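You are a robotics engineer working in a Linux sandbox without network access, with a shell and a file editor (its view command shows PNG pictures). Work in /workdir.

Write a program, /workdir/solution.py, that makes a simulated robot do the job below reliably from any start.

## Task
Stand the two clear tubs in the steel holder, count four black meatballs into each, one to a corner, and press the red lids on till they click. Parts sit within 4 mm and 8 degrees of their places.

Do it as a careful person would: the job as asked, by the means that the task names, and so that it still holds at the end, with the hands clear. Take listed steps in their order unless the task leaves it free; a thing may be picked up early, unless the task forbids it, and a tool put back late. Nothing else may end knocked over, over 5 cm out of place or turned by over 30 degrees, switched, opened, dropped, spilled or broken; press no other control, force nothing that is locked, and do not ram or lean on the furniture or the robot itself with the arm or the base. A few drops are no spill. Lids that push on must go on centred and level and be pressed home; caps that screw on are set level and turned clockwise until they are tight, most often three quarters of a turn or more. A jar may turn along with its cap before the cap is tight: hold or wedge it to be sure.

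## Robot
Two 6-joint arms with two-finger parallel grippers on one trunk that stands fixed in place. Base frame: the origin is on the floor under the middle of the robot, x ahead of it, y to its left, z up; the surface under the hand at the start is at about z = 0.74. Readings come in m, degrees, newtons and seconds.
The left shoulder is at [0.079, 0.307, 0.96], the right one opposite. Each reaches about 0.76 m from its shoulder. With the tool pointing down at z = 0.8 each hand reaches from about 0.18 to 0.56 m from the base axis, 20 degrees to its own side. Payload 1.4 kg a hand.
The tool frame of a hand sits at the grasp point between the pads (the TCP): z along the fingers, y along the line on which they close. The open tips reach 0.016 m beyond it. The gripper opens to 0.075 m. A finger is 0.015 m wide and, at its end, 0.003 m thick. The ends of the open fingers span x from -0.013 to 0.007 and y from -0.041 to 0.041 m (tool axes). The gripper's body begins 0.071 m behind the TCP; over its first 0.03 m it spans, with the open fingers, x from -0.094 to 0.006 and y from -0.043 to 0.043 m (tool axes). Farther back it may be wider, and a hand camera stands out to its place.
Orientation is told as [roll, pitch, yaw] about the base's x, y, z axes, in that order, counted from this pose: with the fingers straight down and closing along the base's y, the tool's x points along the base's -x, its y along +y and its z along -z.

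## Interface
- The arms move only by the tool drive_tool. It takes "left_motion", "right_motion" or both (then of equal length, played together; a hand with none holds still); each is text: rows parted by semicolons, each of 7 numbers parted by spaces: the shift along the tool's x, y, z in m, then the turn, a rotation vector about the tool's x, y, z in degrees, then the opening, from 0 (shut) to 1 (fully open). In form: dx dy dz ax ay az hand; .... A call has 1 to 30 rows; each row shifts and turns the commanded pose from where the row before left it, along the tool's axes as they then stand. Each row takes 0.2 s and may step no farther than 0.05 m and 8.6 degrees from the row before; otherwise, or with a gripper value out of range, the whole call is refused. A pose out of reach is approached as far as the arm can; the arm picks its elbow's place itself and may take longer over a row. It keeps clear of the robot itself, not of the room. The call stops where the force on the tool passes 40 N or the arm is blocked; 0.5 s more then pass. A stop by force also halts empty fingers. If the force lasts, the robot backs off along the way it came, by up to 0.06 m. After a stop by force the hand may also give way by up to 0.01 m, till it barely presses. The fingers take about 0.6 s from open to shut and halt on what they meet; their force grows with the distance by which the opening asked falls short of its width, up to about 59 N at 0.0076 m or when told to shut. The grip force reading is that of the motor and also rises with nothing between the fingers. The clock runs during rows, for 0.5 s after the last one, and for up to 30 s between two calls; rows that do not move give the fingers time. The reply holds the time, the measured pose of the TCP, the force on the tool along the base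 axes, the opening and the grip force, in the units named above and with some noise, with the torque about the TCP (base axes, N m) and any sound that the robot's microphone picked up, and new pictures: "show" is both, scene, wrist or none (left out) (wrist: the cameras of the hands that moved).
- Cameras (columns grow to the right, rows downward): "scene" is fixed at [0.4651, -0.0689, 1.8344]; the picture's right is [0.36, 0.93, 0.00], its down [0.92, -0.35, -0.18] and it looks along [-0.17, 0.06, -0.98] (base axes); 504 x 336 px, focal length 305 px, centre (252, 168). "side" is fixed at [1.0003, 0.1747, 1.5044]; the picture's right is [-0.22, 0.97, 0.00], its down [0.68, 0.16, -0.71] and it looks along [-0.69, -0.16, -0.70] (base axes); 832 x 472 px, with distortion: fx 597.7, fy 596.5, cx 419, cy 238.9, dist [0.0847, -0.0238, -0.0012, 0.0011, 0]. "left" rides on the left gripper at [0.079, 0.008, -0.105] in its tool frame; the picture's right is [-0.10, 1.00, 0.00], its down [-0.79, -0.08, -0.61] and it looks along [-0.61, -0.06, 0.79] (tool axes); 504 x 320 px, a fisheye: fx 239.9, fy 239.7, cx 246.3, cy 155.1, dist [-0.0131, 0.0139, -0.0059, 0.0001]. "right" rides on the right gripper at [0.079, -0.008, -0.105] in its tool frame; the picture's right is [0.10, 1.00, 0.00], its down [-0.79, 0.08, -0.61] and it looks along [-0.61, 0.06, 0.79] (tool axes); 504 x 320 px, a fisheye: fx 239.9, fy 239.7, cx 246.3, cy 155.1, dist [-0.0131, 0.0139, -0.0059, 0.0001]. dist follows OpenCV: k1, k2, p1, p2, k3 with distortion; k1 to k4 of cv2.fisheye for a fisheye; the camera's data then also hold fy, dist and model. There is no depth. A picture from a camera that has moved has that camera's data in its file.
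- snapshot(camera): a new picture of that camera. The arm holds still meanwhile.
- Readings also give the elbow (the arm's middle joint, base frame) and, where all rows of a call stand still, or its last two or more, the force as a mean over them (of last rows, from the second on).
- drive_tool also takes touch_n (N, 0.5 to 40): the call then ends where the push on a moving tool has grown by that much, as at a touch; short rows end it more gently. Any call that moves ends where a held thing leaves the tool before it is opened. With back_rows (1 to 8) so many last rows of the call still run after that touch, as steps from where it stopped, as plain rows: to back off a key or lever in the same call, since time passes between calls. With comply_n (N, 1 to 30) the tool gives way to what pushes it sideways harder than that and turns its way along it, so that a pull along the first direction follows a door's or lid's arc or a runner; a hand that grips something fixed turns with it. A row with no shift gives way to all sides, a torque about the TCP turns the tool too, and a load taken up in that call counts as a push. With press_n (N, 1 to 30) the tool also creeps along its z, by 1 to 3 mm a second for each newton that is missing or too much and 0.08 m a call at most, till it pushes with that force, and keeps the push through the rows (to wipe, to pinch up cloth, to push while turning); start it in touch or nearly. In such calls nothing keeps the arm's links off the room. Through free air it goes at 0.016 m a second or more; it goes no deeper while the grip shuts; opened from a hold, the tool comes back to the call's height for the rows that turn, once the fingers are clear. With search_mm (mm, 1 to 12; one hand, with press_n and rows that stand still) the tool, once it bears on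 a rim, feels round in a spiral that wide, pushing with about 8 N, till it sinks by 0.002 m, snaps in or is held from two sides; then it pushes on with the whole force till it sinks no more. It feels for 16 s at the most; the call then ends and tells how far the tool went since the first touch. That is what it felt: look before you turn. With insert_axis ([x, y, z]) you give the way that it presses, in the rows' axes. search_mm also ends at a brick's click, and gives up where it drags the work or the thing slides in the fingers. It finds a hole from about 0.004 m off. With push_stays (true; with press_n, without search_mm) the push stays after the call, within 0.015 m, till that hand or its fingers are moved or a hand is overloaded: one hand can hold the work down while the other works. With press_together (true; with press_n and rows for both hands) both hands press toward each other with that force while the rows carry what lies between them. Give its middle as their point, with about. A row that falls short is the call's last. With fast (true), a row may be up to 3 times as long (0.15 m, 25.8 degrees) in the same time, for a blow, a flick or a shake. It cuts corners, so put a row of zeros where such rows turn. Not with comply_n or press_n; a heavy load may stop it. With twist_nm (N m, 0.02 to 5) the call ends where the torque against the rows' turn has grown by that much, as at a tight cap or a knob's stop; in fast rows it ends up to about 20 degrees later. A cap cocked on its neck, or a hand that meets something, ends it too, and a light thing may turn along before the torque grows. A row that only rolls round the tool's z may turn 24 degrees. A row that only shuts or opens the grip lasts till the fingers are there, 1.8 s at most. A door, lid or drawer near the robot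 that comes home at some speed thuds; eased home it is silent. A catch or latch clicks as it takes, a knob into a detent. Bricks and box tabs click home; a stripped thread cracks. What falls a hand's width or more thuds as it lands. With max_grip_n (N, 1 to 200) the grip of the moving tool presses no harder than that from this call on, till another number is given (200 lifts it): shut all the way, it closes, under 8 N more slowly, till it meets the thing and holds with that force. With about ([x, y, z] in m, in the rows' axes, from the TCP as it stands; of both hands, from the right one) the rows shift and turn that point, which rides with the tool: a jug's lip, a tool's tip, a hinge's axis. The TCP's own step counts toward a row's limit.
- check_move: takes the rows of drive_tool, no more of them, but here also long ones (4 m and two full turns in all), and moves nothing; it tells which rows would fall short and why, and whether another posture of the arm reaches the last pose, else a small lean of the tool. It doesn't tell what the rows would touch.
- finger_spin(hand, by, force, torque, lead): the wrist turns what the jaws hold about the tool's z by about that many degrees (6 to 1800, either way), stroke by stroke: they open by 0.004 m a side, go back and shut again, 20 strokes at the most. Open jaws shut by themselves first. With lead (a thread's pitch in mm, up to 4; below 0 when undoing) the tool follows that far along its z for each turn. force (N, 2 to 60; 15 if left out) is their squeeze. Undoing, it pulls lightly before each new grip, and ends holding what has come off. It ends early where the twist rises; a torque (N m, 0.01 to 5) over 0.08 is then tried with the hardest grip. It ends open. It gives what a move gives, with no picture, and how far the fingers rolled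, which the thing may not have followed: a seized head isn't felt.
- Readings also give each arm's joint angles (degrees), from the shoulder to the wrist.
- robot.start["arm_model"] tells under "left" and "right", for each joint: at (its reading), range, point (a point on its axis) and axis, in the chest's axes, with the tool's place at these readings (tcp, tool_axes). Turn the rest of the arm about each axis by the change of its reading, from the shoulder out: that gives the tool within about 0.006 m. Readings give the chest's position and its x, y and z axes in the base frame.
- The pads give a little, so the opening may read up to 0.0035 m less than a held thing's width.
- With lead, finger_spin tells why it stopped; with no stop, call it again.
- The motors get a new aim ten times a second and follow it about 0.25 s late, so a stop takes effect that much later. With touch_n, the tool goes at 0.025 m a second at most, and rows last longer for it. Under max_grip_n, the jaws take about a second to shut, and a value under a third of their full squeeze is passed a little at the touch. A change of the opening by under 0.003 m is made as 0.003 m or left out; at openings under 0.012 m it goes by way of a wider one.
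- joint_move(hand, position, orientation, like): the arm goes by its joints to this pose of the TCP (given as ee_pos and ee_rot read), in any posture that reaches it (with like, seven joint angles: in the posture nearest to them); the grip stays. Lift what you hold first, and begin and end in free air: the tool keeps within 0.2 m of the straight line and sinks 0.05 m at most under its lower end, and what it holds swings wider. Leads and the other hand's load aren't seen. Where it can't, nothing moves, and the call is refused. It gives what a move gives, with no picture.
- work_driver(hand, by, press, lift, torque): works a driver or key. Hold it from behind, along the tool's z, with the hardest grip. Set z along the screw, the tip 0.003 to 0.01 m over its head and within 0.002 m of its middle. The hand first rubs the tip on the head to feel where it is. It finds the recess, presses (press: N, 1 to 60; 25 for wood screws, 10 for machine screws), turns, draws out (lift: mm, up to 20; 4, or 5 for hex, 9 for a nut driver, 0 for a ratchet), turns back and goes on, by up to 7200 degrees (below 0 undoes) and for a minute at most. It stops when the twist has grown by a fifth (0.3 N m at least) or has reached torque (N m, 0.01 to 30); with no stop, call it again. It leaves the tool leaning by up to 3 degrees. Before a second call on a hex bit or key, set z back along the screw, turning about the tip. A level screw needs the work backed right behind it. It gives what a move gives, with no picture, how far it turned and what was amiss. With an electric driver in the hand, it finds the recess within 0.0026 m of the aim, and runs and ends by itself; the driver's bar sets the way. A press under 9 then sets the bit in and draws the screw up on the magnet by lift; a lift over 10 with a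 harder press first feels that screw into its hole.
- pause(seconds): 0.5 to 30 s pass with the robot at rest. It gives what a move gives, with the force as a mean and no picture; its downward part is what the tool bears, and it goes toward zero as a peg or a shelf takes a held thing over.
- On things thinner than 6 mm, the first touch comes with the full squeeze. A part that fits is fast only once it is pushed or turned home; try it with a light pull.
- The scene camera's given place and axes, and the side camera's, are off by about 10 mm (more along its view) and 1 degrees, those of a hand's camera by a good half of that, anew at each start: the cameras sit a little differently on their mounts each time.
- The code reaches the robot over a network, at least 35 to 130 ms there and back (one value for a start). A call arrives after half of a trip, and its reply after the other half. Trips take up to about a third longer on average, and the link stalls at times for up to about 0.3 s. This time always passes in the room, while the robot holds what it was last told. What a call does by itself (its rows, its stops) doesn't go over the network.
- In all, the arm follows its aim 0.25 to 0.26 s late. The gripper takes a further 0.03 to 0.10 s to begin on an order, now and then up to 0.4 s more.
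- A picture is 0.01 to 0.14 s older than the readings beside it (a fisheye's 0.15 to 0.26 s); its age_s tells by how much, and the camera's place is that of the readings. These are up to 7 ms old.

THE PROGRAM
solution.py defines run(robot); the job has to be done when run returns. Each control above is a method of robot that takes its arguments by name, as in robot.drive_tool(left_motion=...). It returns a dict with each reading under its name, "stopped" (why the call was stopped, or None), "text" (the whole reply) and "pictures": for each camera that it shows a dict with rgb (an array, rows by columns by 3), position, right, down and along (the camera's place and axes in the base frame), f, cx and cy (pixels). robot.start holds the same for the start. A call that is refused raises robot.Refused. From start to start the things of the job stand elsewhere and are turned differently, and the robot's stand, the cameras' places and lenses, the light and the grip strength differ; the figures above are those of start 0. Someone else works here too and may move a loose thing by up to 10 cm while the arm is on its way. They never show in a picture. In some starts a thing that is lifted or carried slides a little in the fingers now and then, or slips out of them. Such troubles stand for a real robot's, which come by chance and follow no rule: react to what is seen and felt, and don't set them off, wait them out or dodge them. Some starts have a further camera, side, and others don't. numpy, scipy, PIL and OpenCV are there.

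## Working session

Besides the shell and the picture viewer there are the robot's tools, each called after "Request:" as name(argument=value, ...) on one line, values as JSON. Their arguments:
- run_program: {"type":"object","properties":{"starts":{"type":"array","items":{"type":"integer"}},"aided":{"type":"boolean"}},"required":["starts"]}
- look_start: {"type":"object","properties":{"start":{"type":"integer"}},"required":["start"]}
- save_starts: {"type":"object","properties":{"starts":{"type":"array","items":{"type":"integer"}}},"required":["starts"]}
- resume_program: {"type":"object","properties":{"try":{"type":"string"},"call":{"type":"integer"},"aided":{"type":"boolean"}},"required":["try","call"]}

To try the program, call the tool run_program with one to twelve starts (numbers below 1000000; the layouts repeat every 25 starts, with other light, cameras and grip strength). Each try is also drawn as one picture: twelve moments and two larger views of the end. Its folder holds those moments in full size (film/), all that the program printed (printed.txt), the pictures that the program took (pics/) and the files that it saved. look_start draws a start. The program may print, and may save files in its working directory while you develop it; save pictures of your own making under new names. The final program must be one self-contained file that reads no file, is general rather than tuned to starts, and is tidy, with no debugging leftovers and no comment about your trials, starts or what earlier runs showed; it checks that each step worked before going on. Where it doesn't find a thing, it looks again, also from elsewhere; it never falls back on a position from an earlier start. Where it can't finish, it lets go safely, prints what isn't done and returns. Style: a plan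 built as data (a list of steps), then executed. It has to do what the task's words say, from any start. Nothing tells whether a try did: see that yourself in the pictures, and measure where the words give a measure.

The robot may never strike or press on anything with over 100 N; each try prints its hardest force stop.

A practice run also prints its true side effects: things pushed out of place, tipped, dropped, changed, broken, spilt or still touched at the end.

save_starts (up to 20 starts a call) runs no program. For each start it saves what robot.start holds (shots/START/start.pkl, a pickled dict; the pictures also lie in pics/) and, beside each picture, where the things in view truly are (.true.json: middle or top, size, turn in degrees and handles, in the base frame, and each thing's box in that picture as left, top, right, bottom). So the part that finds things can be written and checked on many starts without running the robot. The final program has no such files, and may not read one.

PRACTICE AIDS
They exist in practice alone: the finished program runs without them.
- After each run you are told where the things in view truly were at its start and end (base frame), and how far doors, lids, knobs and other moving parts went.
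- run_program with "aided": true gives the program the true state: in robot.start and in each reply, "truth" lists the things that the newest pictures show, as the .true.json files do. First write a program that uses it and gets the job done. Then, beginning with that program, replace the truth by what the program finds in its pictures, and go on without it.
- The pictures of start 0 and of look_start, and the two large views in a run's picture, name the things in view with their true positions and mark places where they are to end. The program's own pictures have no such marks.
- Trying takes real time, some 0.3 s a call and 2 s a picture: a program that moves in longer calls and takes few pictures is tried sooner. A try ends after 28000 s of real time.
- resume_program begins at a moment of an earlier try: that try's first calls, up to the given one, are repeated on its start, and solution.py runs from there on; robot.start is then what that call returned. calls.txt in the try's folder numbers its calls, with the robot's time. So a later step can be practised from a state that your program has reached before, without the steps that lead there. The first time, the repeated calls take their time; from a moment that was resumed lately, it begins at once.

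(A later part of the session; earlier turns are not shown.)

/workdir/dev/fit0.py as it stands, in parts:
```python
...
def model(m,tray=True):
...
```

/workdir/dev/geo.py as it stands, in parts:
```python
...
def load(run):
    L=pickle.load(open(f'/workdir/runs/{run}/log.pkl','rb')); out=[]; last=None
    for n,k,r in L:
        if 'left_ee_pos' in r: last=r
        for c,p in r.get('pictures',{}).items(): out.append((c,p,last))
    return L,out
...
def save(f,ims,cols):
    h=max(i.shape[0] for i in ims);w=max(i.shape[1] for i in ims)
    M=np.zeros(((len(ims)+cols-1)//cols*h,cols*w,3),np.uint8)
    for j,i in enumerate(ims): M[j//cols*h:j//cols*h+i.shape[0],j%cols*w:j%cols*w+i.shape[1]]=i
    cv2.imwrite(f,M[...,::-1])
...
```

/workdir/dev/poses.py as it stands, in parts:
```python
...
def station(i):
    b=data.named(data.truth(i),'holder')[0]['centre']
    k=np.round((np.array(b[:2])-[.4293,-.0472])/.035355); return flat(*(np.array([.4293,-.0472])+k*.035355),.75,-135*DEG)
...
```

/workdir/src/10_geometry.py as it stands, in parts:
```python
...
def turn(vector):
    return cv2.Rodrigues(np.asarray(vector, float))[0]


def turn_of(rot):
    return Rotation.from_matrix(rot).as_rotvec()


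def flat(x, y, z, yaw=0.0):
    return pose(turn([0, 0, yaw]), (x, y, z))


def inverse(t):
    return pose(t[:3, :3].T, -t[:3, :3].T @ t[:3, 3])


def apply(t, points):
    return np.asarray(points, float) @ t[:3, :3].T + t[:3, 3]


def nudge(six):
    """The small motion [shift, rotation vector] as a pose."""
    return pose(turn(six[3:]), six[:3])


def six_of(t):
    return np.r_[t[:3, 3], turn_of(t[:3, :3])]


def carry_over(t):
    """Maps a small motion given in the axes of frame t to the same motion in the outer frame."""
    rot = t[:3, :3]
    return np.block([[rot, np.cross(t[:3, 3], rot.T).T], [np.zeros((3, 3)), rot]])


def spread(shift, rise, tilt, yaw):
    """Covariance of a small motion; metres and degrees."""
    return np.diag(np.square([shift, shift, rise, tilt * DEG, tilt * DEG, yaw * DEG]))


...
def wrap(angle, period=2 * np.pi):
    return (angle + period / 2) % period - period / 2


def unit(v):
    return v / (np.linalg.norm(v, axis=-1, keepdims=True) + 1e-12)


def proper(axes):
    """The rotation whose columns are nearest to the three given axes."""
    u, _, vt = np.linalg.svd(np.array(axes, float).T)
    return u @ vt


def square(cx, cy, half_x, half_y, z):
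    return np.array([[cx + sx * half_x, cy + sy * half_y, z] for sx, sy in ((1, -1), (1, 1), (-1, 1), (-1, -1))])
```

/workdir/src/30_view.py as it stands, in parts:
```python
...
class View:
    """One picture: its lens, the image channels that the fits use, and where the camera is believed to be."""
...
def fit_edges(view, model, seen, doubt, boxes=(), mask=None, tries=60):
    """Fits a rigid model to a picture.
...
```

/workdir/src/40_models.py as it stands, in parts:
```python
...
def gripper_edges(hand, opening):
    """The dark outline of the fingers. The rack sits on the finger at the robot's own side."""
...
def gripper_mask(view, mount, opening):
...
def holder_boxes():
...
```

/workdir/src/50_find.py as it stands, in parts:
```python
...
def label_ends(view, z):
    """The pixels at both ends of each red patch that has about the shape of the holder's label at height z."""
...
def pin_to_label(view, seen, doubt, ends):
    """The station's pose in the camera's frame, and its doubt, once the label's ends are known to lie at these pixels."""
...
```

```bash
cd /workdir; cat > src/60_arm.py <<'E'
# ---------------------------------------------------------------- the arms

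JOINTS = [0, 1, 3, 4, 5, 6]                     # the third of the seven readings is a dummy
PLAY = 0.2 * DEG                                # half the slack between a motor and its link
ROW_SHIFT, ROW_TURN, MOST_ROWS = 0.048, 8.3 * DEG, 30


class Chain:
    """The nominal kinematics of an arm, in the base frame, for many sets of joint angles at once."""

    def __init__(self, model, chest):
        self.zero = np.radians(model["at"])[JOINTS]
        self.low, self.high = np.radians(model["range"])[JOINTS].T
        self.points = apply(chest, model["point"])[JOINTS]
        self.axes = unit(np.array(model["axis"])[JOINTS] @ chest[:3, :3].T)
        self.tool = chest @ pose(proper(model["tool_axes"]), model["tcp"])

    def forward(self, angles):
        """Tool poses, Jacobians (shift of the TCP, turn) and points on the joint axes."""
        change = np.atleast_2d(angles) - self.zero
        link = np.tile(np.eye(4), (len(change), 1, 1))
        axes, points = np.zeros((2, len(change), 6, 3))
        for j, (axis, point) in enumerate(zip(self.axes, self.points)):
            axes[:, j], points[:, j] = link[:, :3, :3] @ axis, link[:, :3, :3] @ point + link[:, :3, 3]
            skew, angle = np.cross(np.eye(3), axis), change[:, j, None, None]
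            step = np.tile(np.eye(4), (len(change), 1, 1))
            step[:, :3, :3] += np.sin(angle) * skew + (1 - np.cos(angle)) * (skew @ skew)
            step[:, :3, 3] = point - step[:, :3, :3] @ point
            link = link @ step
        tools = link @ self.tool
        slopes = np.concatenate([np.cross(axes, tools[:, None, :3, 3] - points), axes], 2).transpose(0, 2, 1)
        return tools, slopes, points

    def seed(self, goals):
        """Joint angles near those that reach the goals with the elbow up."""
        wrist = goals[:, :3, 3] - 0.045 * goals[:, :3, 0] - 0.17 * goals[:, :3, 2] - self.points[0]
        bearing = np.arctan2(wrist[:, 1], wrist[:, 0])
        angles = np.tile(np.radians([0.0, 40, 75, 55, 90, 0]), (len(goals), 1))
        angles[:, 0] = bearing * self.axes[0, 2]
        tools, slopes, _ = self.forward(angles)
        lacking = np.cross(tools[:, :3, 1], goals[:, :3, 1])
        angles[:, 5] = np.arctan2((lacking * slopes[:, 3:, 5]).sum(1), (tools[:, :3, 1] * goals[:, :3, 1]).sum(1))
        return angles

    def solve(self, goals, angles=None):
        """Joint angles for the goals, and whether each is met."""
        angles = self.seed(goals) if angles is None else np.tile(angles, (len(goals), 1))
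        for _ in range(25):
            tools, slopes, _ = self.forward(angles)
            error = np.c_[goals[:, :3, 3] - tools[:, :3, 3],
                          Rotation.from_matrix(goals[:, :3, :3] @ tools[:, :3, :3].transpose(0, 2, 1)).as_rotvec()]
            if np.abs(error).max() < 1e-5:
                break
            back = slopes.transpose(0, 2, 1)
            step = np.linalg.solve(back @ slopes + 2e-5 * np.eye(6), back @ error[..., None])[..., 0]
            angles = angles + step / np.maximum(1, np.abs(step).max(1, keepdims=True) / 0.35)
            angles[:, 2] = np.maximum(angles[:, 2], self.low[2])
        return angles, np.abs(error).max(1) < 1e-3

    def weight_torques(self, angles):
        """Roughly what the arm's own weight loads each joint with, in N m."""
        tools, slopes, points = self.forward(angles)
        masses = ((1, points[:, 1:3].mean(1), 14.0), (2, points[:, 2:4].mean(1), 10.0), (3, points[:, 4], 5.0),
                  (5, (tools @ [-0.04, 0, -0.11, 1])[:, :3], 9.0))
        torques = np.zeros((len(tools), 6))
        for last, centre, weight in masses:
            moment = np.cross(centre[:, None] - points, -weight * UP)
            torques[:, :last + 1] += (moment * slopes[:, 3:].transpose(0, 2, 1)).sum(-1)[:, :last + 1]
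        return torques - [0, 9.0, 4.8, 0.4, 0, 0]


class Arm:
    """One arm. It learns from its camera where it truly is, and leads its joints against their friction.

    Poses are those of the real fingers, in the station frame. The learnt errors are, for each joint, an offset,
    a share of slack and a give under weight, and last a shift and turn of the station itself.
    """

    def __init__(self, robot, hand):
        self.robot, self.hand = robot, hand
        start = robot.start
        self.chain = Chain(start["arm_model"][hand], pose(proper(start["chest axes"]), start["chest position"]))
        self.station = np.eye(4)
        self.errors = np.r_[np.zeros(6), -PLAY * np.array([1, 0.2, 0, 1, 1, 1]), np.zeros(10)]
        self.error_doubt = np.diag(np.square(np.r_[
            np.array([1.2, 2, 2, 2.5, 1.5, 3.5]) * DEG, np.full(6, 0.07 * DEG),
            np.array([0, 0.12, 0.25, 0.8, 1.5, 0]) * DEG, 0.018, 0.018, 0.004, 1.5 * DEG]))
        self.local = np.eye(4)
        self.friction = np.radians([0.3, 1.55, 1.1, 1.3, 0.95, 0.95])
        self.droop = np.radians([0, -0.25, -0.1, -0.1, 0, 0])
        self.slack = np.zeros(6)
        self.angles = np.radians(start[hand + "_joint angles"])[JOINTS]
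        self.read(start)
        self.command, self.command_known = self.angles, True
        self.grip = start[hand + "_gripper_width"] / FULL_OPENING
        self.told_mount = self.mount = inverse(self.told) @ View(start["pictures"][hand]).told

    def read(self, reply):
        self.reply = reply
        rot = Rotation.from_euler("xyz", reply[self.hand + "_ee_rot"], degrees=True).as_matrix() @ TOOL_DOWN
        self.told = pose(rot, reply[self.hand + "_ee_pos"])
        coarse = np.radians(reply[self.hand + "_joint angles"])[JOINTS]
        tools, slopes, _ = self.chain.forward(coarse)
        slope = slopes[0, :3]
        gain = slope.T @ np.linalg.inv(slope @ slope.T + 0.01 * np.eye(3))
        self.angles = coarse + gain @ (self.told[:3, 3] - tools[0, :3, 3])
        self.opening = reply[self.hand + "_gripper_width"]
        self.force = self.station[:3, :3].T @ reply[self.hand + "_wrist_force"]

    # ---- where the hand truly is

    def frame(self):
        """The base frame as seen from the station."""
        return self.local @ flat(*self.errors[18:]) @ inverse(self.station)

    def bend(self, angles, slack):
        """How far the links stand from their motors' readings."""
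        return self.errors[:6] + self.errors[6:12] * slack + self.errors[12:18] * self.chain.weight_torques(angles)

    def links(self):
        return self.angles + self.bend(self.angles, self.slack)[0]

    def tools(self, links):
        return self.frame() @ self.chain.forward(links)[0]

    @property
    def pose(self):
        return self.tools(self.links())[0]

    def reach(self, goals, near=None):
        """Link angles for the goals, and how far each stays inside the joints' ranges (below 0: out of reach)."""
        links, met = self.chain.solve(inverse(self.frame()) @ np.array(goals).reshape(-1, 4, 4), near)
        motors = links - self.errors[:6]
        room = np.minimum(motors - self.chain.low, self.chain.high - motors).min(1)
        return links, np.where(met, room, -1.0)

    def error_slopes(self):
        """How each learnt error moves the hand, as small motions of the station frame."""
        tools, slopes, _ = self.chain.forward(self.links())
        joints = carry_over(self.frame() @ pose(None, tools[0, :3, 3])) @ slopes[0]
        return np.c_[joints, joints * self.slack, joints * self.chain.weight_torques(self.angles), np.eye(6)[:, [0, 1, 2, 5]]]

    def view(self, picture):
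        view = View(picture)
        view.free = gripper_mask(view, self.mount, self.opening)
        return view

    def register(self, view, boxes=()):
        """Sets the view's pose from the station's edges in it, and learns from that; tells whether they were found."""
        self.local = np.eye(4)
        slopes = self.error_slopes()
        about = carry_over(pose(None, self.pose[:3, 3]))
        stray = about @ spread(0.0011, 0.0009, 0.28, 0.22) @ about.T
        doubt = slopes @ self.error_doubt @ slopes.T + stray
        view.pose, view.doubt = self.pose @ self.mount, doubt
        seen, guess = inverse(view.pose), (inverse(view.pose), doubt)
        if np.trace(doubt[3:, 3:]) > (1.5 * DEG) ** 2:
            pinned = [pin_to_label(view, seen, doubt, ends[::way]) for ends in label_ends(view, PLATE_TOP) for way in (1, -1)]
            guess = min(pinned, key=lambda p: p[2], default=(None, None, np.inf))
            if guess[2] > 30:
                return False
        fit = fit_edges(view, station_edges, guess[0], guess[1], holder_boxes() + list(boxes))
        if fit.count < 12 or fit.support < 0.55:
            return False
        info, moved = fit.info / 2, six_of(inverse(fit.pose) @ seen)
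        gain = self.error_doubt @ slopes.T @ np.linalg.solve(np.eye(6) + info @ doubt, info)
        self.errors = self.errors + gain @ moved
        self.error_doubt = self.error_doubt - gain @ slopes @ self.error_doubt
        view.pose, view.doubt = inverse(fit.pose), 2 * fit.doubt
        self.local = view.pose @ inverse(self.pose @ self.mount)
        return True

    # ---- moving

    def send(self, commands, still=0, **options):
        """Drives through the commanded joint angles, then stands for some rows; returns the last reply."""
        rows, tools = [], self.chain.forward([self.command, *commands])[0]
        for before, after in zip(tools, tools[1:]):
            step = six_of(inverse(before) @ after)
            parts = int(max(np.linalg.norm(step[:3]) / ROW_SHIFT, np.linalg.norm(step[3:]) / ROW_TURN)) + 1
            for k in range(parts):
                rows.append(np.r_[turn(-step[3:] * k / parts) @ step[:3], step[3:] / DEG] / parts)
        rows += [np.zeros(6)] * still
        for first in range(0, len(rows), MOST_ROWS):
            text = "; ".join(" ".join(f"{v:.6f}" for v in (*row, self.grip)) for row in rows[first:first + MOST_ROWS])
            now = {key: value for key, value in options.items() if key != "show" or first + MOST_ROWS >= len(rows)}
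            self.read(self.robot.drive_tool(**{self.hand + "_motion": text}, **now))
            if self.reply["stopped"]:
                break
        if len(commands):
            self.command = commands[-1]
        if self.reply["stopped"] or "press_n" in options:
            self.command, self.command_known = self.angles + self.droop + self.friction * self.slack, False
        return self.reply

    def follow(self, path, still=1, **options):
        """Takes the links through the given angles, one set a row; returns why the move was stopped, if it was."""
        start, heading = self.angles, np.clip((self.command - self.angles - self.droop) / self.friction, -1, 1)
        last, slack, commands, run = self.links(), self.slack, [], np.zeros(6)
        for index, links in enumerate(path):
            moving = np.abs(links - last) > 0.03 * DEG
            way = np.where(moving, np.sign(links - last), heading)
            run = np.where(way * heading > 0, run, 0) + np.abs(links - last) * moving
            slack, last = np.where(moving, way, slack), np.where(moving, links, last)
            if index == 0 and np.abs(way - heading).max() > 0.5:
                commands.append(start + self.droop + 0.85 * self.friction * way)
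            heading = way
            commands.append(last - self.bend(last, slack)[0] + self.droop + self.friction * way)
        commands = np.clip(commands, self.chain.low + 0.2 * DEG, self.chain.high - 0.2 * DEG)
        reply = self.send(commands, still, **options)
        self.slack = np.where(run > 1.0 * DEG, slack, np.clip(self.slack + (self.angles - start) / PLAY, -1, 1))
        if not reply["stopped"] and "press_n" not in options:
            self.learn_friction(heading, (run > 0) & (np.abs(self.angles - start) > 0.1 * DEG), run > 0)
        return reply["stopped"]

    def learn_friction(self, heading, moved, driven):
        """A joint that has just moved trails its command by its friction; one that stuck trails by less than that."""
        extra = self.command - self.angles - self.droop - self.friction * heading
        extra = np.where(moved | (driven & (extra * heading > 0)), extra, 0)
        if self.command_known:
            extra = np.clip(extra, -0.6 * DEG, 0.6 * DEG)
            self.droop = np.clip(self.droop + 0.45 * extra, -2.5 * DEG, 2.5 * DEG)
            self.friction = np.clip(self.friction + 0.3 * extra * heading, 0.05 * DEG, 3 * DEG)
        else:
            self.command, self.command_known = self.command - extra, moved[:4].all()

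    def glide(self, goal, speed=0.12, **options):
        """Moves the hand to the goal along a straight line, easing in and out."""
        start = self.pose
        shift, rotation = goal[:3, 3] - start[:3, 3], turn_of(goal[:3, :3] @ start[:3, :3].T)
        shares = eased(max(np.linalg.norm(shift) / speed, np.linalg.norm(rotation) / (25 * DEG)))
        goals = [pose(turn(share * rotation) @ start[:3, :3], start[:3, 3] + share * shift) for share in shares]
        return self.follow(self.reach(goals, self.links())[0], **options)

    def swing(self, links, **options):
        """Moves the links evenly to these angles."""
        start = self.links()
        tools = self.tools(np.linspace(start, links, 9))
        steps = np.array([six_of(inverse(a) @ b) for a, b in zip(tools, tools[1:])])
        seconds = max(np.linalg.norm(steps[:, :3], axis=1).sum() / 0.18, np.linalg.norm(steps[:, 3:], axis=1).sum() / (36 * DEG))
        return self.follow(start + np.outer(eased(seconds), links - start), **options)

    def off(self, goal):
        """How far the hand is from the goal; a degree counts as 1.2 mm."""
        step = six_of(inverse(self.pose) @ goal)
        return np.linalg.norm(step * [1, 1, 1, 0.07, 0.07, 0.07])

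    def settle(self, goal, within=0.0008, speed=0.06, tries=4, **options):
        """Glides to the goal and corrects what friction leaves over."""
        for _ in range(tries):
            if self.off(goal) < within:
                break
            stopped = self.glide(goal, speed, **options)
            if stopped:
                return stopped
        return None

    def set_fingers(self, opening, force=None, wait=2):
        self.grip = float(np.clip(opening / FULL_OPENING, 0, 1))
        self.send([], wait, **({} if force is None else {"max_grip_n": force}))

    def picture(self):
        return self.view(self.send([], 1, show="wrist")["pictures"][self.hand])

    def find_mount(self):
        """Finds how the camera really sits on the hand from the outline of the fingers at two openings."""
        seen, to_tool = inverse(self.told_mount), carry_over(self.told_mount)
        doubt = to_tool @ spread(0.004, 0.0075, 0.4, 0.4) @ to_tool.T
        info, pull, found = np.linalg.inv(doubt), np.zeros(6), 0
        for opening in (0.03, FULL_OPENING):
            self.set_fingers(opening, 200)
            view = self.picture()
            fit = fit_edges(view, lambda eye: gripper_edges(self.hand, self.opening), seen, doubt, mask=view.lens)
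            if fit.support > 0.6:
                info, pull, found = info + fit.info, pull + fit.pull, found + 1
        self.mount = inverse(seen @ nudge(np.linalg.solve(info, pull)))
        return found > 0


def eased(seconds):
    """The share of a move that is done after each row, gentle at its start and more so at its end."""
    rows = int(seconds / 0.2 + 2.3)
    speeds = np.minimum(1, np.minimum((np.arange(rows) + 1) / 2, ((rows - np.arange(rows)) / 3) ** 1.5))
    return np.cumsum(speeds) / speeds.sum()


E
cat > dev/xhead.py <<'E'
import pickle, traceback
LOG=[]; NOTES=[]; OUT=open('notes.txt','w')
U=np.array([1e3,1e3,1e3,57.3,57.3,57.3])
np.set_printoptions(precision=1,suppress=True,linewidth=200)
def note(*a): print('[%d]'%(len(LOG)-1),*a,file=OUT,flush=True)
class Rec:
    def __init__(s,r): s._r=r; s.start=r.start; s.Refused=r.Refused; s.truth={}; LOG.append(('start',{},r.start)); s.see(r.start)
    def see(s,r):
        if r.get('truth'): s.truth=r['truth']
    def __getattr__(s,n):
        def f(**k):
            r=getattr(s._r,n)(**k); LOG.append((n,k,r)); s.see(r)
            extra=[l for l in r.get('text','').split('\n') if not l.startswith(('left_','right_','clock','chest','left joints','right joints','taken'))]
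            if extra or r.get('stopped'): note('   >>',r.get('stopped'),extra)
            return r
        return f
def dump(): pickle.dump(LOG,open('log.pkl','wb'))
E
cat > dev/x3.py <<'E'
def hand_at(at,yaw,pitch=0): return pose(turn([0,0,yaw*DEG])@turn([0,-pitch*DEG,0])@TOOL_DOWN,at)
def run(robot):
    robot=Rec(robot)
    try: go(robot)
    finally: dump()
def go(robot):
    H=[t for t in robot.truth if t['name']=='tub holder'][0]['centre']; F=flat(H[0],H[1],.75,-135*DEG)
    L,A=Arm(robot,'left'),Arm(robot,'right')
    for a in(L,A): a.station=F
    def things(n):
        robot.snapshot(camera='side')
        return [(apply(inverse(F),t['centre']),t['yaw']+135,t['tilt']) for t in robot.truth if n in t['name']]
    def show(n): note(n,[((p*1e3).round(1).tolist(),y,t) for p,y,t in things(n)])
    L.swing(L.reach(inverse(F)@hand_at([.25,.42,1.0],20))[0][0])
    A.swing(A.reach(inverse(F)@hand_at([.3,-.4,1.0],0))[0][0])
    note(A.find_mount(),six_of(inverse(A.told_mount)@A.mount)*U)
    def look():
        p=A.pose; v=A.picture(); ok=A.register(v); note('look',ok,np.r_[A.pose[:3,3]-p[:3,3],turn_of(A.pose[:3,:3]@p[:3,:3].T)]*U); return v
    def to(g,**k):
        n=len(LOG); s=A.settle(g,**k); note('settle',len(LOG)-n,s,six_of(inverse(A.pose)@g)*U,'F',A.force)
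    def sw(g):
        q,room=A.reach(g); A.swing(q[0]); note('swing',np.degrees(room),six_of(inverse(A.pose)@g)*U)
    for g in(hand_at([0,0,.16],150),hand_at([-.02,0,.12],100),hand_at([0,0,.12],200)): sw(g); look()
    # tub
    p,y,t=max(things('portion'),key=lambda x:x[0][0]); y=180+wrap(y,90)
    sw(hand_at([*p[:2],.075],y)); look(); to(hand_at([*p[:2],.058],y)); look(); to(hand_at([*p[:2],.058],y))
    to(hand_at([*p[:2],.031],y),tries=2); look()
    A.set_fingers(0,12); note('grip',A.opening,A.reply['right_grasp_force']); look(); show('portion')
    to(hand_at([*p[:2],.07],y),tries=1); look(); show('portion')
    P=POCKETS[1]
    sw(hand_at([*P,.07],180)); look(); to(hand_at([*P,.056],180)); look(); to(hand_at([*P,.056],180)); show('portion')
    to(hand_at([*P,.039],180),tries=2,speed=.03); look(); show('portion')
    A.set_fingers(.075,200); look(); show('portion')
    to(hand_at([*P,.08],180),tries=1); look(); show('portion')
    T=min(things('portion'),key=lambda x:np.linalg.norm(x[0][:2]-P))[0]
    # balls
    balls=sorted([b[0] for b in things('ball') if b[0][2]>.0135],key=lambda b:-b[0])
    for b,c,h,yaw in zip(balls,((1,1),(-1,-1),(1,-1),(-1,1)),(.05,.05,.05,.05),(150,150,150,150)):
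        A.set_fingers(.042)
        sw(hand_at([*b[:2],.085],yaw)); look(); to(hand_at([*b[:2],.05],yaw)); look()
        to(hand_at([*b[:2],b[2]+.010],yaw),tries=2); A.set_fingers(0,5); note('grip',A.opening,A.reply['right_grasp_force']); look()
        to(hand_at([*b[:2],.085],yaw),tries=1)
        xy=T[:2]+np.array(c)*.016
        sw(hand_at([*xy,.085],yaw)); look(); to(hand_at([*xy,.07],yaw)); look(); to(hand_at([*xy,.057],yaw));
        near=lambda: note('   in tub',[((q[0]-T)*1e3).round(1).tolist()+[q[2]] for q in things('ball') if np.linalg.norm(q[0][:2]-T[:2])<.05])
        near(); A.set_fingers(.036); look(); near()
        to(hand_at([*xy,.085],yaw),tries=1)
    look(); show('portion'); near()
    # lid
    T=min(things('portion'),key=lambda x:np.linalg.norm(x[0][:2]-P)); ty=wrap(T[1],90); T=T[0]
    p,y,t=max(things('lid'),key=lambda x:x[0][1]); y=180+wrap(y,90)
    A.set_fingers(.04)
    sw(hand_at([*p[:2],.085],y)); look(); to(hand_at([*p[:2],.055],y)); look(); to(hand_at([*p[:2],.055],y))
    to(hand_at([*p[:2],.027],y),tries=3); look()
    A.set_fingers(0,30); note('grip',A.opening,A.reply['right_grasp_force']); look(); show('lid')
    to(hand_at([*p[:2],.09],y),tries=1); look(); show('lid')
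    top=PLATE_TOP+.034+.027
    sw(hand_at([*T[:2],.09],180+ty)); look(); to(hand_at([*T[:2],top+.006],180+ty)); look(); to(hand_at([*T[:2],top+.006],180+ty)); show('lid')
    to(hand_at([*T[:2],top-.003],180+ty),tries=1,speed=.02); look(); show('lid'); show('portion')
    for n in(8,15,25):
        A.send([],6,press_n=n); note('press',n,A.pose[:3,3]*1e3,A.force); show('lid')
    A.set_fingers(.04,200); note(A.pose[:3,3]*1e3)
    to(hand_at([*T[:2],.11],180+ty),tries=3); look(); show('lid'); show('portion'); near()
    note(np.degrees(A.friction),np.degrees(A.droop))
E
cat src/[0-9]*.py dev/xhead.py dev/x3.py > solution.py
```

```text
(no output)
```

Request:
run_program(starts=[16], aided=true)

```text
start 16: the program ran to its end; ended at 306 s after 221 calls; force stops 0; side effects: none; picture: runs/005_start16/film.png
truly, at the start (base frame, m): portion tub middle [0.418, 0.103, 0.767], turned 137.0 degrees; boiled meatball middle [0.569, -0.066, 0.764], turned -20.0 degrees; boiled meatball middle [0.502, 0.092, 0.753], turned 5.0 degrees; boiled meatball middle [0.336, 0.073, 0.763], turned -113.0 degrees; boiled meatball middle [0.434, -0.289, 0.763], turned 164.0 degrees; portion tub middle [0.308, 0.004, 0.767], turned -135.0 degrees; boiled meatball middle [0.595, -0.119, 0.764], turned -76.0 degrees; boiled meatball middle [0.388, -0.257, 0.763], turned -97.0 degrees; boiled meatball middle [0.528, -0.168, 0.764], turned -167.0 degrees; boiled meatball middle [0.494, -0.201, 0.764], turned -33.0 degrees; tub lid middle [0.257, -0.104, 0.762], turned -135.0 degrees; tub lid middle [0.349, -0.196, 0.762], turned -135.0 degrees; tub holder middle [0.429, -0.047, 0.759], turned -135.0 degrees; grey work board middle [0.407, -0.081, 0.753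], turned -135.0 degrees; red t-shirt middle [0.632, 0.148, 0.784], its own corners (two of the hem, then the upper outer ends) [[0.572, 0.076, 0.743], [0.626, 0.169, 0.742], [0.667, 0.0, 0.752], [0.541, 0.141, 0.741]], the middle of its top edge [0.733, 0.203, 0.745], 12% lying open
truly, at the end (base frame, m): portion tub middle [0.418, 0.103, 0.767], turned 137.0 degrees; boiled meatball middle [0.569, -0.066, 0.764], turned -20.0 degrees; boiled meatball middle [0.502, 0.092, 0.753], turned 5.0 degrees; boiled meatball middle [0.336, 0.073, 0.763], turned -113.0 degrees; boiled meatball middle [0.433, -0.289, 0.763], turned 164.0 degrees; portion tub middle [0.382, -0.062, 0.775], turned -143.0 degrees; boiled meatball middle [0.595, -0.119, 0.764], turned -76.0 degrees; boiled meatball middle [0.388, -0.257, 0.763], turned -97.0 degrees; boiled meatball middle [0.386, -0.038, 0.773], turned -161.0 degrees; boiled meatball middle [0.379, -0.082, 0.773], turned -53.0 degrees; tub lid middle [0.257, -0.104, 0.762], turned -135.0 degrees; tub lid middle [0.389, -0.047, 0.803], turned -141.0 degrees; tub holder middle [0.416, -0.026, 0.759], turned -144.0 degrees; grey work board middle [0.406, -0.081, 0.753], turned -135.0 degrees; red t-shirt middle [0.632, 0.148, 0.784], its own corners (two of the hem, then the upper outer ends) [[0.572, 0.076, 0.743], [0.626, 0.169, 0.742], [0.667, 0.0, 0.752], [0.541, 0.141, 0.741]], the middle of its top edge [0.733, 0.203, 0.745], 12% lying open
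```

```bash
cd /workdir; cut -c1-220 $(ls -d runs/* | tail -1)/notes.txt
```

```text
[6] True [ 3.7  3.   3.1 -0.4  0.1  0.2]
[7] swing [1.3] [ 0.3 -1.9  3.3  0.1  0.6  0.2]
[8] look True [ 0.5 -4.3  1.3  0.5  0.8 -4.3]
[9] swing [11.] [-1.6  1.8  0.7 -0.3 -0.   0.4]
[10] look True [-2.2  0.4  0.   0.1 -0.2 -0.2]
[11] swing [11.7] [-1.1  0.4 -3.1  0.3 -0.2  0. ]
[12] look True [ 1.9  1.2 -0.4 -0.2  0.4  0.7]
[14] swing [30.4] [ 0.2 -0.2 -1.4  0.1  0.  -0. ]
[15] look True [ 0.1 -1.8 -0.8  0.6  0.2 -0.3]
[17] settle 2 None [-0.1 -0.3  0.2 -0.2  0.1 -0.4] F [ 0.6 -0.8  0.4]
[18] look True [ 0.  -0.3  0.2 -0.2 -0.1 -0.1]
[19] settle 1 None [-0.4 -0.3 -0.4 -0.  -0.1 -0.1] F [-0.4 -1.   1.5]
[21] settle 2 None [ 0.7  0.3 -0.1  0.1  0.2  0. ] F [-2.8 -0.1 -0.7]
[22] look True [ 0.1  1.  -1.2  0.3 -0.  -0. ]
[23] grip 0.0655 8.4
[24] look True [-0.   0.2  0.2  0.   0.  -0.1]
[25] portion [([-98.3, -113.8, 17.0], 272.0, 0), ([50.2, -118.1, 17.0], 0.0, 0)]
[26] settle 1 None [-2.2  0.6 -2.  -0.1 -0.3 -0.2] F [ 0.4  0.8 -2.2]
[27] look True [ 0.5 -0.8  0.4 -0.2  0.1  0.1]
[28] portion [([-98.3, -113.8, 17.0], 272.0, 0), ([53.7, -120.2, 55.0], 0.0, 1)]
[29] swing [29.6] [-0.3  2.9  2.2 -0.5 -0.  -0.4]
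[30] look True [ 0.6  2.5  1.1 -0.3  0.1  0.1]
[34] settle 4 None [-2.1 -1.  -2.   0.1 -0.1  0.1] F [0.1 0.6 2.3]
[35] look True [-0.7 -1.   0.3  0.3 -0.2 -0.2]
[38] settle 3 None [0.1 0.2 0.7 0.1 0.  0. ] F [ 4.  -1.6  0.3]
[39] portion [([-98.3, -113.8, 17.0], 272.0, 0), ([50.2, 9.2, 39.0], 0.0, 4)]
[41] settle 2 None [ 0.9  0.5  3.5 -0.2  0.2  0. ] F [-0.3 -2.   3.2]
[42] look True [ 0.  -0.1 -0.2  0.  -0.   0.1]
[43] portion [([-98.3, -113.8, 17.0], 272.0, 0), ([48.8, 9.2, 25.0], 0.0, 1)]
[45] look True [ 0.1  0.2 -0.4 -0.2 -0.  -0.1]
[46] portion [([-98.3, -113.8, 17.0], 272.0, 0), ([48.8, 9.2, 25.0], 0.0, 0)]
[47] settle 1 None [ 0.1  0.4 -3.1  0.2 -0.3 -0. ] F [ 0.6  0.3 -1.8]
[48] look True [ 0.6  0.8  0.3 -0.3  0.3  0. ]
[49] portion [([-98.3, -113.8, 17.0], 272.0, 0), ([48.8, 9.2, 25.0], 0.0, 0)]
[53] swing [16.7] [-1.9  3.7 -5.  -0.2 -0.5 -0.3]
[54] look True [ 1.8  0.6  1.2  0.5  0.3 -0.2]
[58] settle 4 None [-1.1 -0.1 -2.5  0.  -0.2 -0.1] F [0.2 0.1 1. ]
[59] look True [-1.1 -0.6 -2.  -0.2  0.3 -0.1]
[61] settle 2 None [ 0.4 -0.7  1.5  0.2  0.2  0.1] F [-4.2  2.1 -0.8]
[62] grip 0.028 5.7
[63] look True [ 0.2  0.6 -0.4  0.1 -0.   0.1]
[64] settle 1 None [-2.4  0.1 -3.3 -0.  -0.6 -0. ] F [ 1.1 -0.2 -1.2]
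[65] swing [27.9] [ 2.3 -2.   2.1  0.2  0.2  0. ]
[66] look True [-0.6 -1.   2.  -0.3 -0.3  0. ]
[70] settle 4 None [-0.2 -0.1 -0.7 -0.  -0.   0. ] F [-1.2 -0.5  0.4]
[71] look True [ 0.1  0.7 -0.4 -0.   0.  -0.1]
[75] settle 4 None [-1.   0.8  1.1 -0.1 -0.2  0.1] F [-1.7  2.   8.3]
[76]    in tub [[18.4, 15.6, 22.0, 1]]
[78] look True [ 0.3  0.1  0.5  0.2 -0.2  0.1]
[79]    in tub [[17.7, 16.3, -2.0, 1]]
[80] settle 1 None [ 0.4 -0.6 -0.1  0.   0.4  0.3] F [-0.  -1.1 -1.7]
[82] swing [-57.3] [-9.   3.4  4.5 -0.2  2.1 -0.3]
[83] look True [ 0.9  0.6 -0.1  0.2  0.2  0. ]
[87] settle 4 None [ 6.   0.2  0.7 -0.   4.5  0.2] F [-2.5  1.9 -0.4]
[88] look True [ 0.5 -0.9 -2.  -0.3 -0.3  0. ]
[90] settle 2 None [-7.5  0.1 -0.9 -0.   0.   0. ] F [-2.1  0.3 -0.9]
[91] grip 0.027 3.7
[92] look True [-1.1  1.1  1.1  0.4  0.3 -0.2]
[93] settle 1 None [  9.4   0.3 -17.6   0.1   6.7  -0.1] F [-2.6  1.5 -0.6]
[94] swing [24.1] [ -2.9   0.2 -15.1  -0.6  -2.3   0.3]
[95] look True [ 0.1 -1.4  1.5 -0.1  0.  -0. ]
[99] settle 4 None [-1.5  0.9 -7.  -0.2 -0.7 -0.2] F [-4.9  0.8 -0.7]
[100] look True [ 1.  -0.2  0.2 -0.   0.1 -0. ]
[104] settle 4 None [-3.2  1.1  1.1 -0.2 -0.8 -0.1] F [2.1 1.1 9.2]
[105]    in tub [[-17.7, -13.4, 23.0, 1], [17.7, 16.3, -2.0, 0]]
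[107] look True [-0.2 -1.6  0.7 -0.2  0.1 -0. ]
[108]    in tub [[-15.6, -24.0, 3.0, 43], [17.0, 8.5, 13.0, 19]]
[109] settle 1 None [ 4.5 -1.   4.9  0.2  0.3 -0.1] F [-0.  -0.8 -2.5]
[111] swing [-57.3] [-91.9   6.7 -16.2  -0.1   0.5  -0.1]
[112] look True [ 0.2  1.8 -2.9 -0.1  0.   0.1]
[116] settle 4 None [-86.6   6.6 -24.   -0.2   0.7   0. ] F [-0.7  1.  -0.4]
[117] look True [ 1.1 -1.   0.4  0.1 -0.3  0.1]
[119] settle 2 None [-85.9   5.7  -5.3  -0.2   0.4   0.1] F [-1.3 -0.4 10.1]
[120] grip 0.0008 2.7
[121] look True [-0.   1.8  0.7  0.1  0.1 -0.3]
[122] settle 1 None [-70.3   3.4 -14.    0.8   6.2   0.1] F [-0.7  1.4 -0.6]
[123] swing [29.9] [-1.6  0.5 -8.  -0.2 -0.9 -0.2]
[124] look True [-0.5 -1.9  1.2  0.1 -0.  -0. ]
[128] settle 4 None [-13.6   4.5   1.4  -1.1  -3.4  -0.3] F [-2.7  0.6 -0.7]
[129] look True [-0.5 -0.2  0.1  0.   0.   0.1]
[133] settle 4 None [-9.4  2.6 -0.9 -0.7 -2.4 -0. ] F [-4.1  1.3 -1.5]
[134]    in tub [[-15.6, -15.6, -1.0, 1], [18.4, 12.7, -2.0, 1]]
[136] look True [ 0.4  1.3  0.1 -0.   0.   0.1]
[137]    in tub [[-4.9, -17.7, 15.0, 35], [22.6, 12.7, 7.0, 20]]
[138] settle 1 None [ 3.9  0.4  9.9 -0.2  0.2  0.1] F [ 1.   0.7 -1.8]
[140] swing [-57.3] [-85.8  14.4 -11.8   0.2   0.5  -0.2]
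[141] look True [ 1.1  0.5 -4.1 -0.6 -0.4  0.1]
[145] settle 4 None [-70.   12.   -6.5   0.5   3.2  -0.1] F [-4.5  1.3 -1.3]
[146] look True [ 1.6 -0.9 -0.5  0.1 -0.2  0. ]
[148] settle 2 None [-78.6  12.3  -5.2   0.1   0.6   0.2] F [-1.8 -0.9 11.3]
[149] grip 0.0375 4.3
[150] look True [-0.5  0.5  1.  -0.   0.  -0.1]
[151] settle 1 None [-73.3  12.3 -33.2   1.    3.   -0.4] F [-4.2  1.  -1.1]
[152] swing [22.8] [ 0.8  6.4 -9.5 -1.3  0.  -0.1]
[153] look True [-1.   2.1 -1.1  0.1  0.3  0.3]
[157] settle 4 None [ 2.3  8.3  1.1 -2.9  0.9  0.1] F [-4.1  5.4  1.8]
[158] look True [-0.4  0.5  1.3  0.1 -0.   0.1]
[162] settle 4 None [ 5.9 12.5  2.2 -3.5  1.6 -0.2] F [-3.   8.9  4.4]
[163]    in tub [[-18.4, -22.6, 0.0, 43], [17.0, 7.1, 5.0, 9]]
[165] look False [ 1.1 -3.3 -0.4 -0.  -0.3 -0.4]
[166]    in tub [[12.7, -24.0, 2.0, 5]]
[167] settle 1 None [ -7.3 -11.3  -0.    2.3  -2.8  -0.1] F [ 0.2 -0.9 -1.1]
[168] look False [ 0.1 -0.2  0.2 -0.  -0.   0. ]
[169] portion [([-98.3, -113.8, 17.0], 272.0, 0), ([41.0, -32.5, 40.0], -6.0, 32)]
[170]    in tub [[9.2, -33.2, 20.0, 40]]
[174] swing [40.6] [ -8.9 -10.   -7.3   1.9  -2.6   0. ]
[175] look True [-1.2  0.3  0.3 -0.2  0.4  0.2]
[179] settle 4 None [ 5.9 -6.4  7.1  2.5  0.5 -0.5] F [ 0.2 -0.4 -1.5]
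[180] look True [-0.8  0.3 -1.4  0.7 -0.1 -0.3]
[184] settle 4 None [ 2.6 -4.5  1.1 -0.1  0.2  1. ] F [-2.8  0.6 -0.5]
[187] settle 3 None [-8.3 -2.2 -1.7  0.8 -2.1 -0.2] F [-0.6 -0.2  0.4]
[188] look True [-0.3  0.3  0.3 -0.3  0.   0.1]
[189] grip 0.0208 28.4
[190] look True [ 0.2  0.2  0.   0.  -0.  -0.1]
[191] lid [([161.9, -81.3, 12.0], 0.0, 0), ([163.3, 46.0, 13.0], 0.0, 0)]
[192] settle 1 None [ 2.1 -6.7  2.   1.5 -0.1  0.2] F [ 0.7  0.6 -2.6]
[193] look True [ 0.6 -0.9  1.2 -0.5 -0.1  0.1]
[194] lid [([161.9, -81.3, 12.0], 0.0, 0), ([151.3, 39.6, 79.0], 0.0, 2)]
[195] swing [25.7] [-3.2 -0.2  1.9 -0.4 -0.5  0.5]
[196] look False [ 0.1  0.9 -0.7  0.4 -0.  -0.2]
[200] settle 4 None [-2.  -1.  -1.8  0.3 -0.3  0. ] F [-3.2  0.9 -0.8]
[201] look False [-0.   0.   0.1  0.   0.  -0. ]
[202] settle 1 None [-0.1  0.1 -0.1 -0.1 -0.   0. ] F [ 0.7 -1.  -1.2]
[203] lid [([161.9, -81.3, 12.0], 0.0, 0), ([31.8, -30.4, 59.0], -6.0, 2)]
[204] settle 1 None [ 1.7  0.1  5.3  0.3  0.4 -0. ] F [-1.   0.8  3.4]
[205] look False [ 0.   0.1 -0.1 -0.2  0.  -0.1]
[206] lid [([161.9, -81.3, 12.0], 0.0, 0), ([29.0, -30.4, 56.0], -6.0, 2)]
[207] portion [([-98.3, -113.8, 17.0], 272.0, 0), ([44.5, -23.3, 25.0], -8.0, 0)]
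[208] press 8 [ 38.8 -32.   69.3] [-2.4  0.   7.9]
[209] lid [([161.9, -81.3, 12.0], 0.0, 0), ([29.0, -30.4, 55.0], -6.0, 1)]
[210] press 15 [ 38.6 -32.3  68.6] [-2.1 -0.2 14.5]
[211] lid [([161.9, -81.3, 12.0], 0.0, 0), ([29.0, -30.4, 54.0], -6.0, 1)]
[212] press 25 [ 38.5 -32.   67.5] [-2.  -0.7 22.2]
[213] lid [([161.9, -81.3, 12.0], 0.0, 0), ([29.0, -30.4, 54.0], -5.0, 0)]
[214] [ 37.9 -39.1  67.7]
[217] settle 3 None [ 0.8 -0.7  0.2 -0.   0.3 -0. ] F [-4.9  0.1 -0.4]
[218] look False [ 0.1  0.1 -0.   0.  -0.  -0. ]
[219] lid [([161.9, -81.3, 12.0], 0.0, 0), ([28.3, -28.3, 53.0], -6.0, 10)]
[220] portion [([-98.3, -113.8, 17.0], 272.0, 0), ([43.8, -22.6, 25.0], -8.0, 0)]
[221]    in tub [[-17.0, -4.2, -17.0, 44], [19.1, 21.9, -17.0, 0]]
[221] [0.4 1.7 1.  1.2 1.  0.6] [-0.1  0.3 -0.5 -0.1 -0.   0.1]
```

```bash
cd /workdir; ls -la --time-style=full-iso runs/ runs/004_start*/solution.py runs/004_start*/film.png runs/005_start16/{solution.py,film.png,notes.txt} | cut -c30-; head -30 runs/005_start16/calls.txt | cut -c1-150; python3 - <<'E'
import sys; sys.path.insert(0,'/workdir/dev')
from geo import *
L,P=load('005_start16')
g=lambda i:cv2.resize(L[i][2]['pictures']['right']['rgb'][10:260,90:410],None,fx=1.5,fy=1.5,interpolation=cv2.INTER_CUBIC)
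save('/tmp/a.png',[g(i) for i in(18,24,27,35,45,48,63,71,78,107,129,180,193,201,218,168)],4)
print(len(P))
E
```

```text
606 1970-01-01 00:00:00.000000000 +0000 runs/004_start1/film.png
412 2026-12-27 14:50:29.689830703 +0000 runs/004_start1/solution.py
780 1970-01-01 00:00:00.000000000 +0000 runs/004_start16/film.png
412 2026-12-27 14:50:30.265006478 +0000 runs/004_start16/solution.py
034 1970-01-01 00:00:00.000000000 +0000 runs/004_start7/film.png
412 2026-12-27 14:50:28.858568999 +0000 runs/004_start7/solution.py
886 1970-01-01 00:00:00.000000000 +0000 runs/005_start16/film.png
161 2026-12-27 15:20:46.867017141 +0000 runs/005_start16/notes.txt
533 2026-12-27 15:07:41.893158712 +0000 runs/005_start16/solution.py



 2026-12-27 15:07:41.887017141 +0000 .
 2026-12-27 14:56:10.683017141 +0000 ..
 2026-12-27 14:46:50.591017141 +0000 003_start6
 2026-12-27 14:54:55.563017141 +0000 004_start1
 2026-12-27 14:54:42.299017141 +0000 004_start16
 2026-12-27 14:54:47.779017141 +0000 004_start7
 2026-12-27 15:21:16.615017141 +0000 005_start16
1 3.1 s drive_tool
2 4.9 s drive_tool
3 6.2 s drive_tool
4 7.0 s drive_tool
5 8.3 s drive_tool
6 9.1 s drive_tool
7 12.8 s drive_tool
8 13.6 s drive_tool
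9 16.3 s drive_tool
10 17.1 s drive_tool
11 21.4 s drive_tool
12 22.2 s drive_tool
13 22.4 s snapshot
14 24.6 s drive_tool
15 25.4 s drive_tool
16 27.1 s drive_tool
17 28.7 s drive_tool
18 29.5 s drive_tool
19 31.1 s drive_tool
20 32.6 s drive_tool
21 34.0 s drive_tool
22 34.8 s drive_tool
23 36.6 s drive_tool
24 37.4 s drive_tool
25 37.6 s snapshot
26 39.6 s drive_tool
27 40.4 s drive_tool
28 40.6 s snapshot
29 42.6 s drive_tool
30 43.4 s drive_tool
85
```

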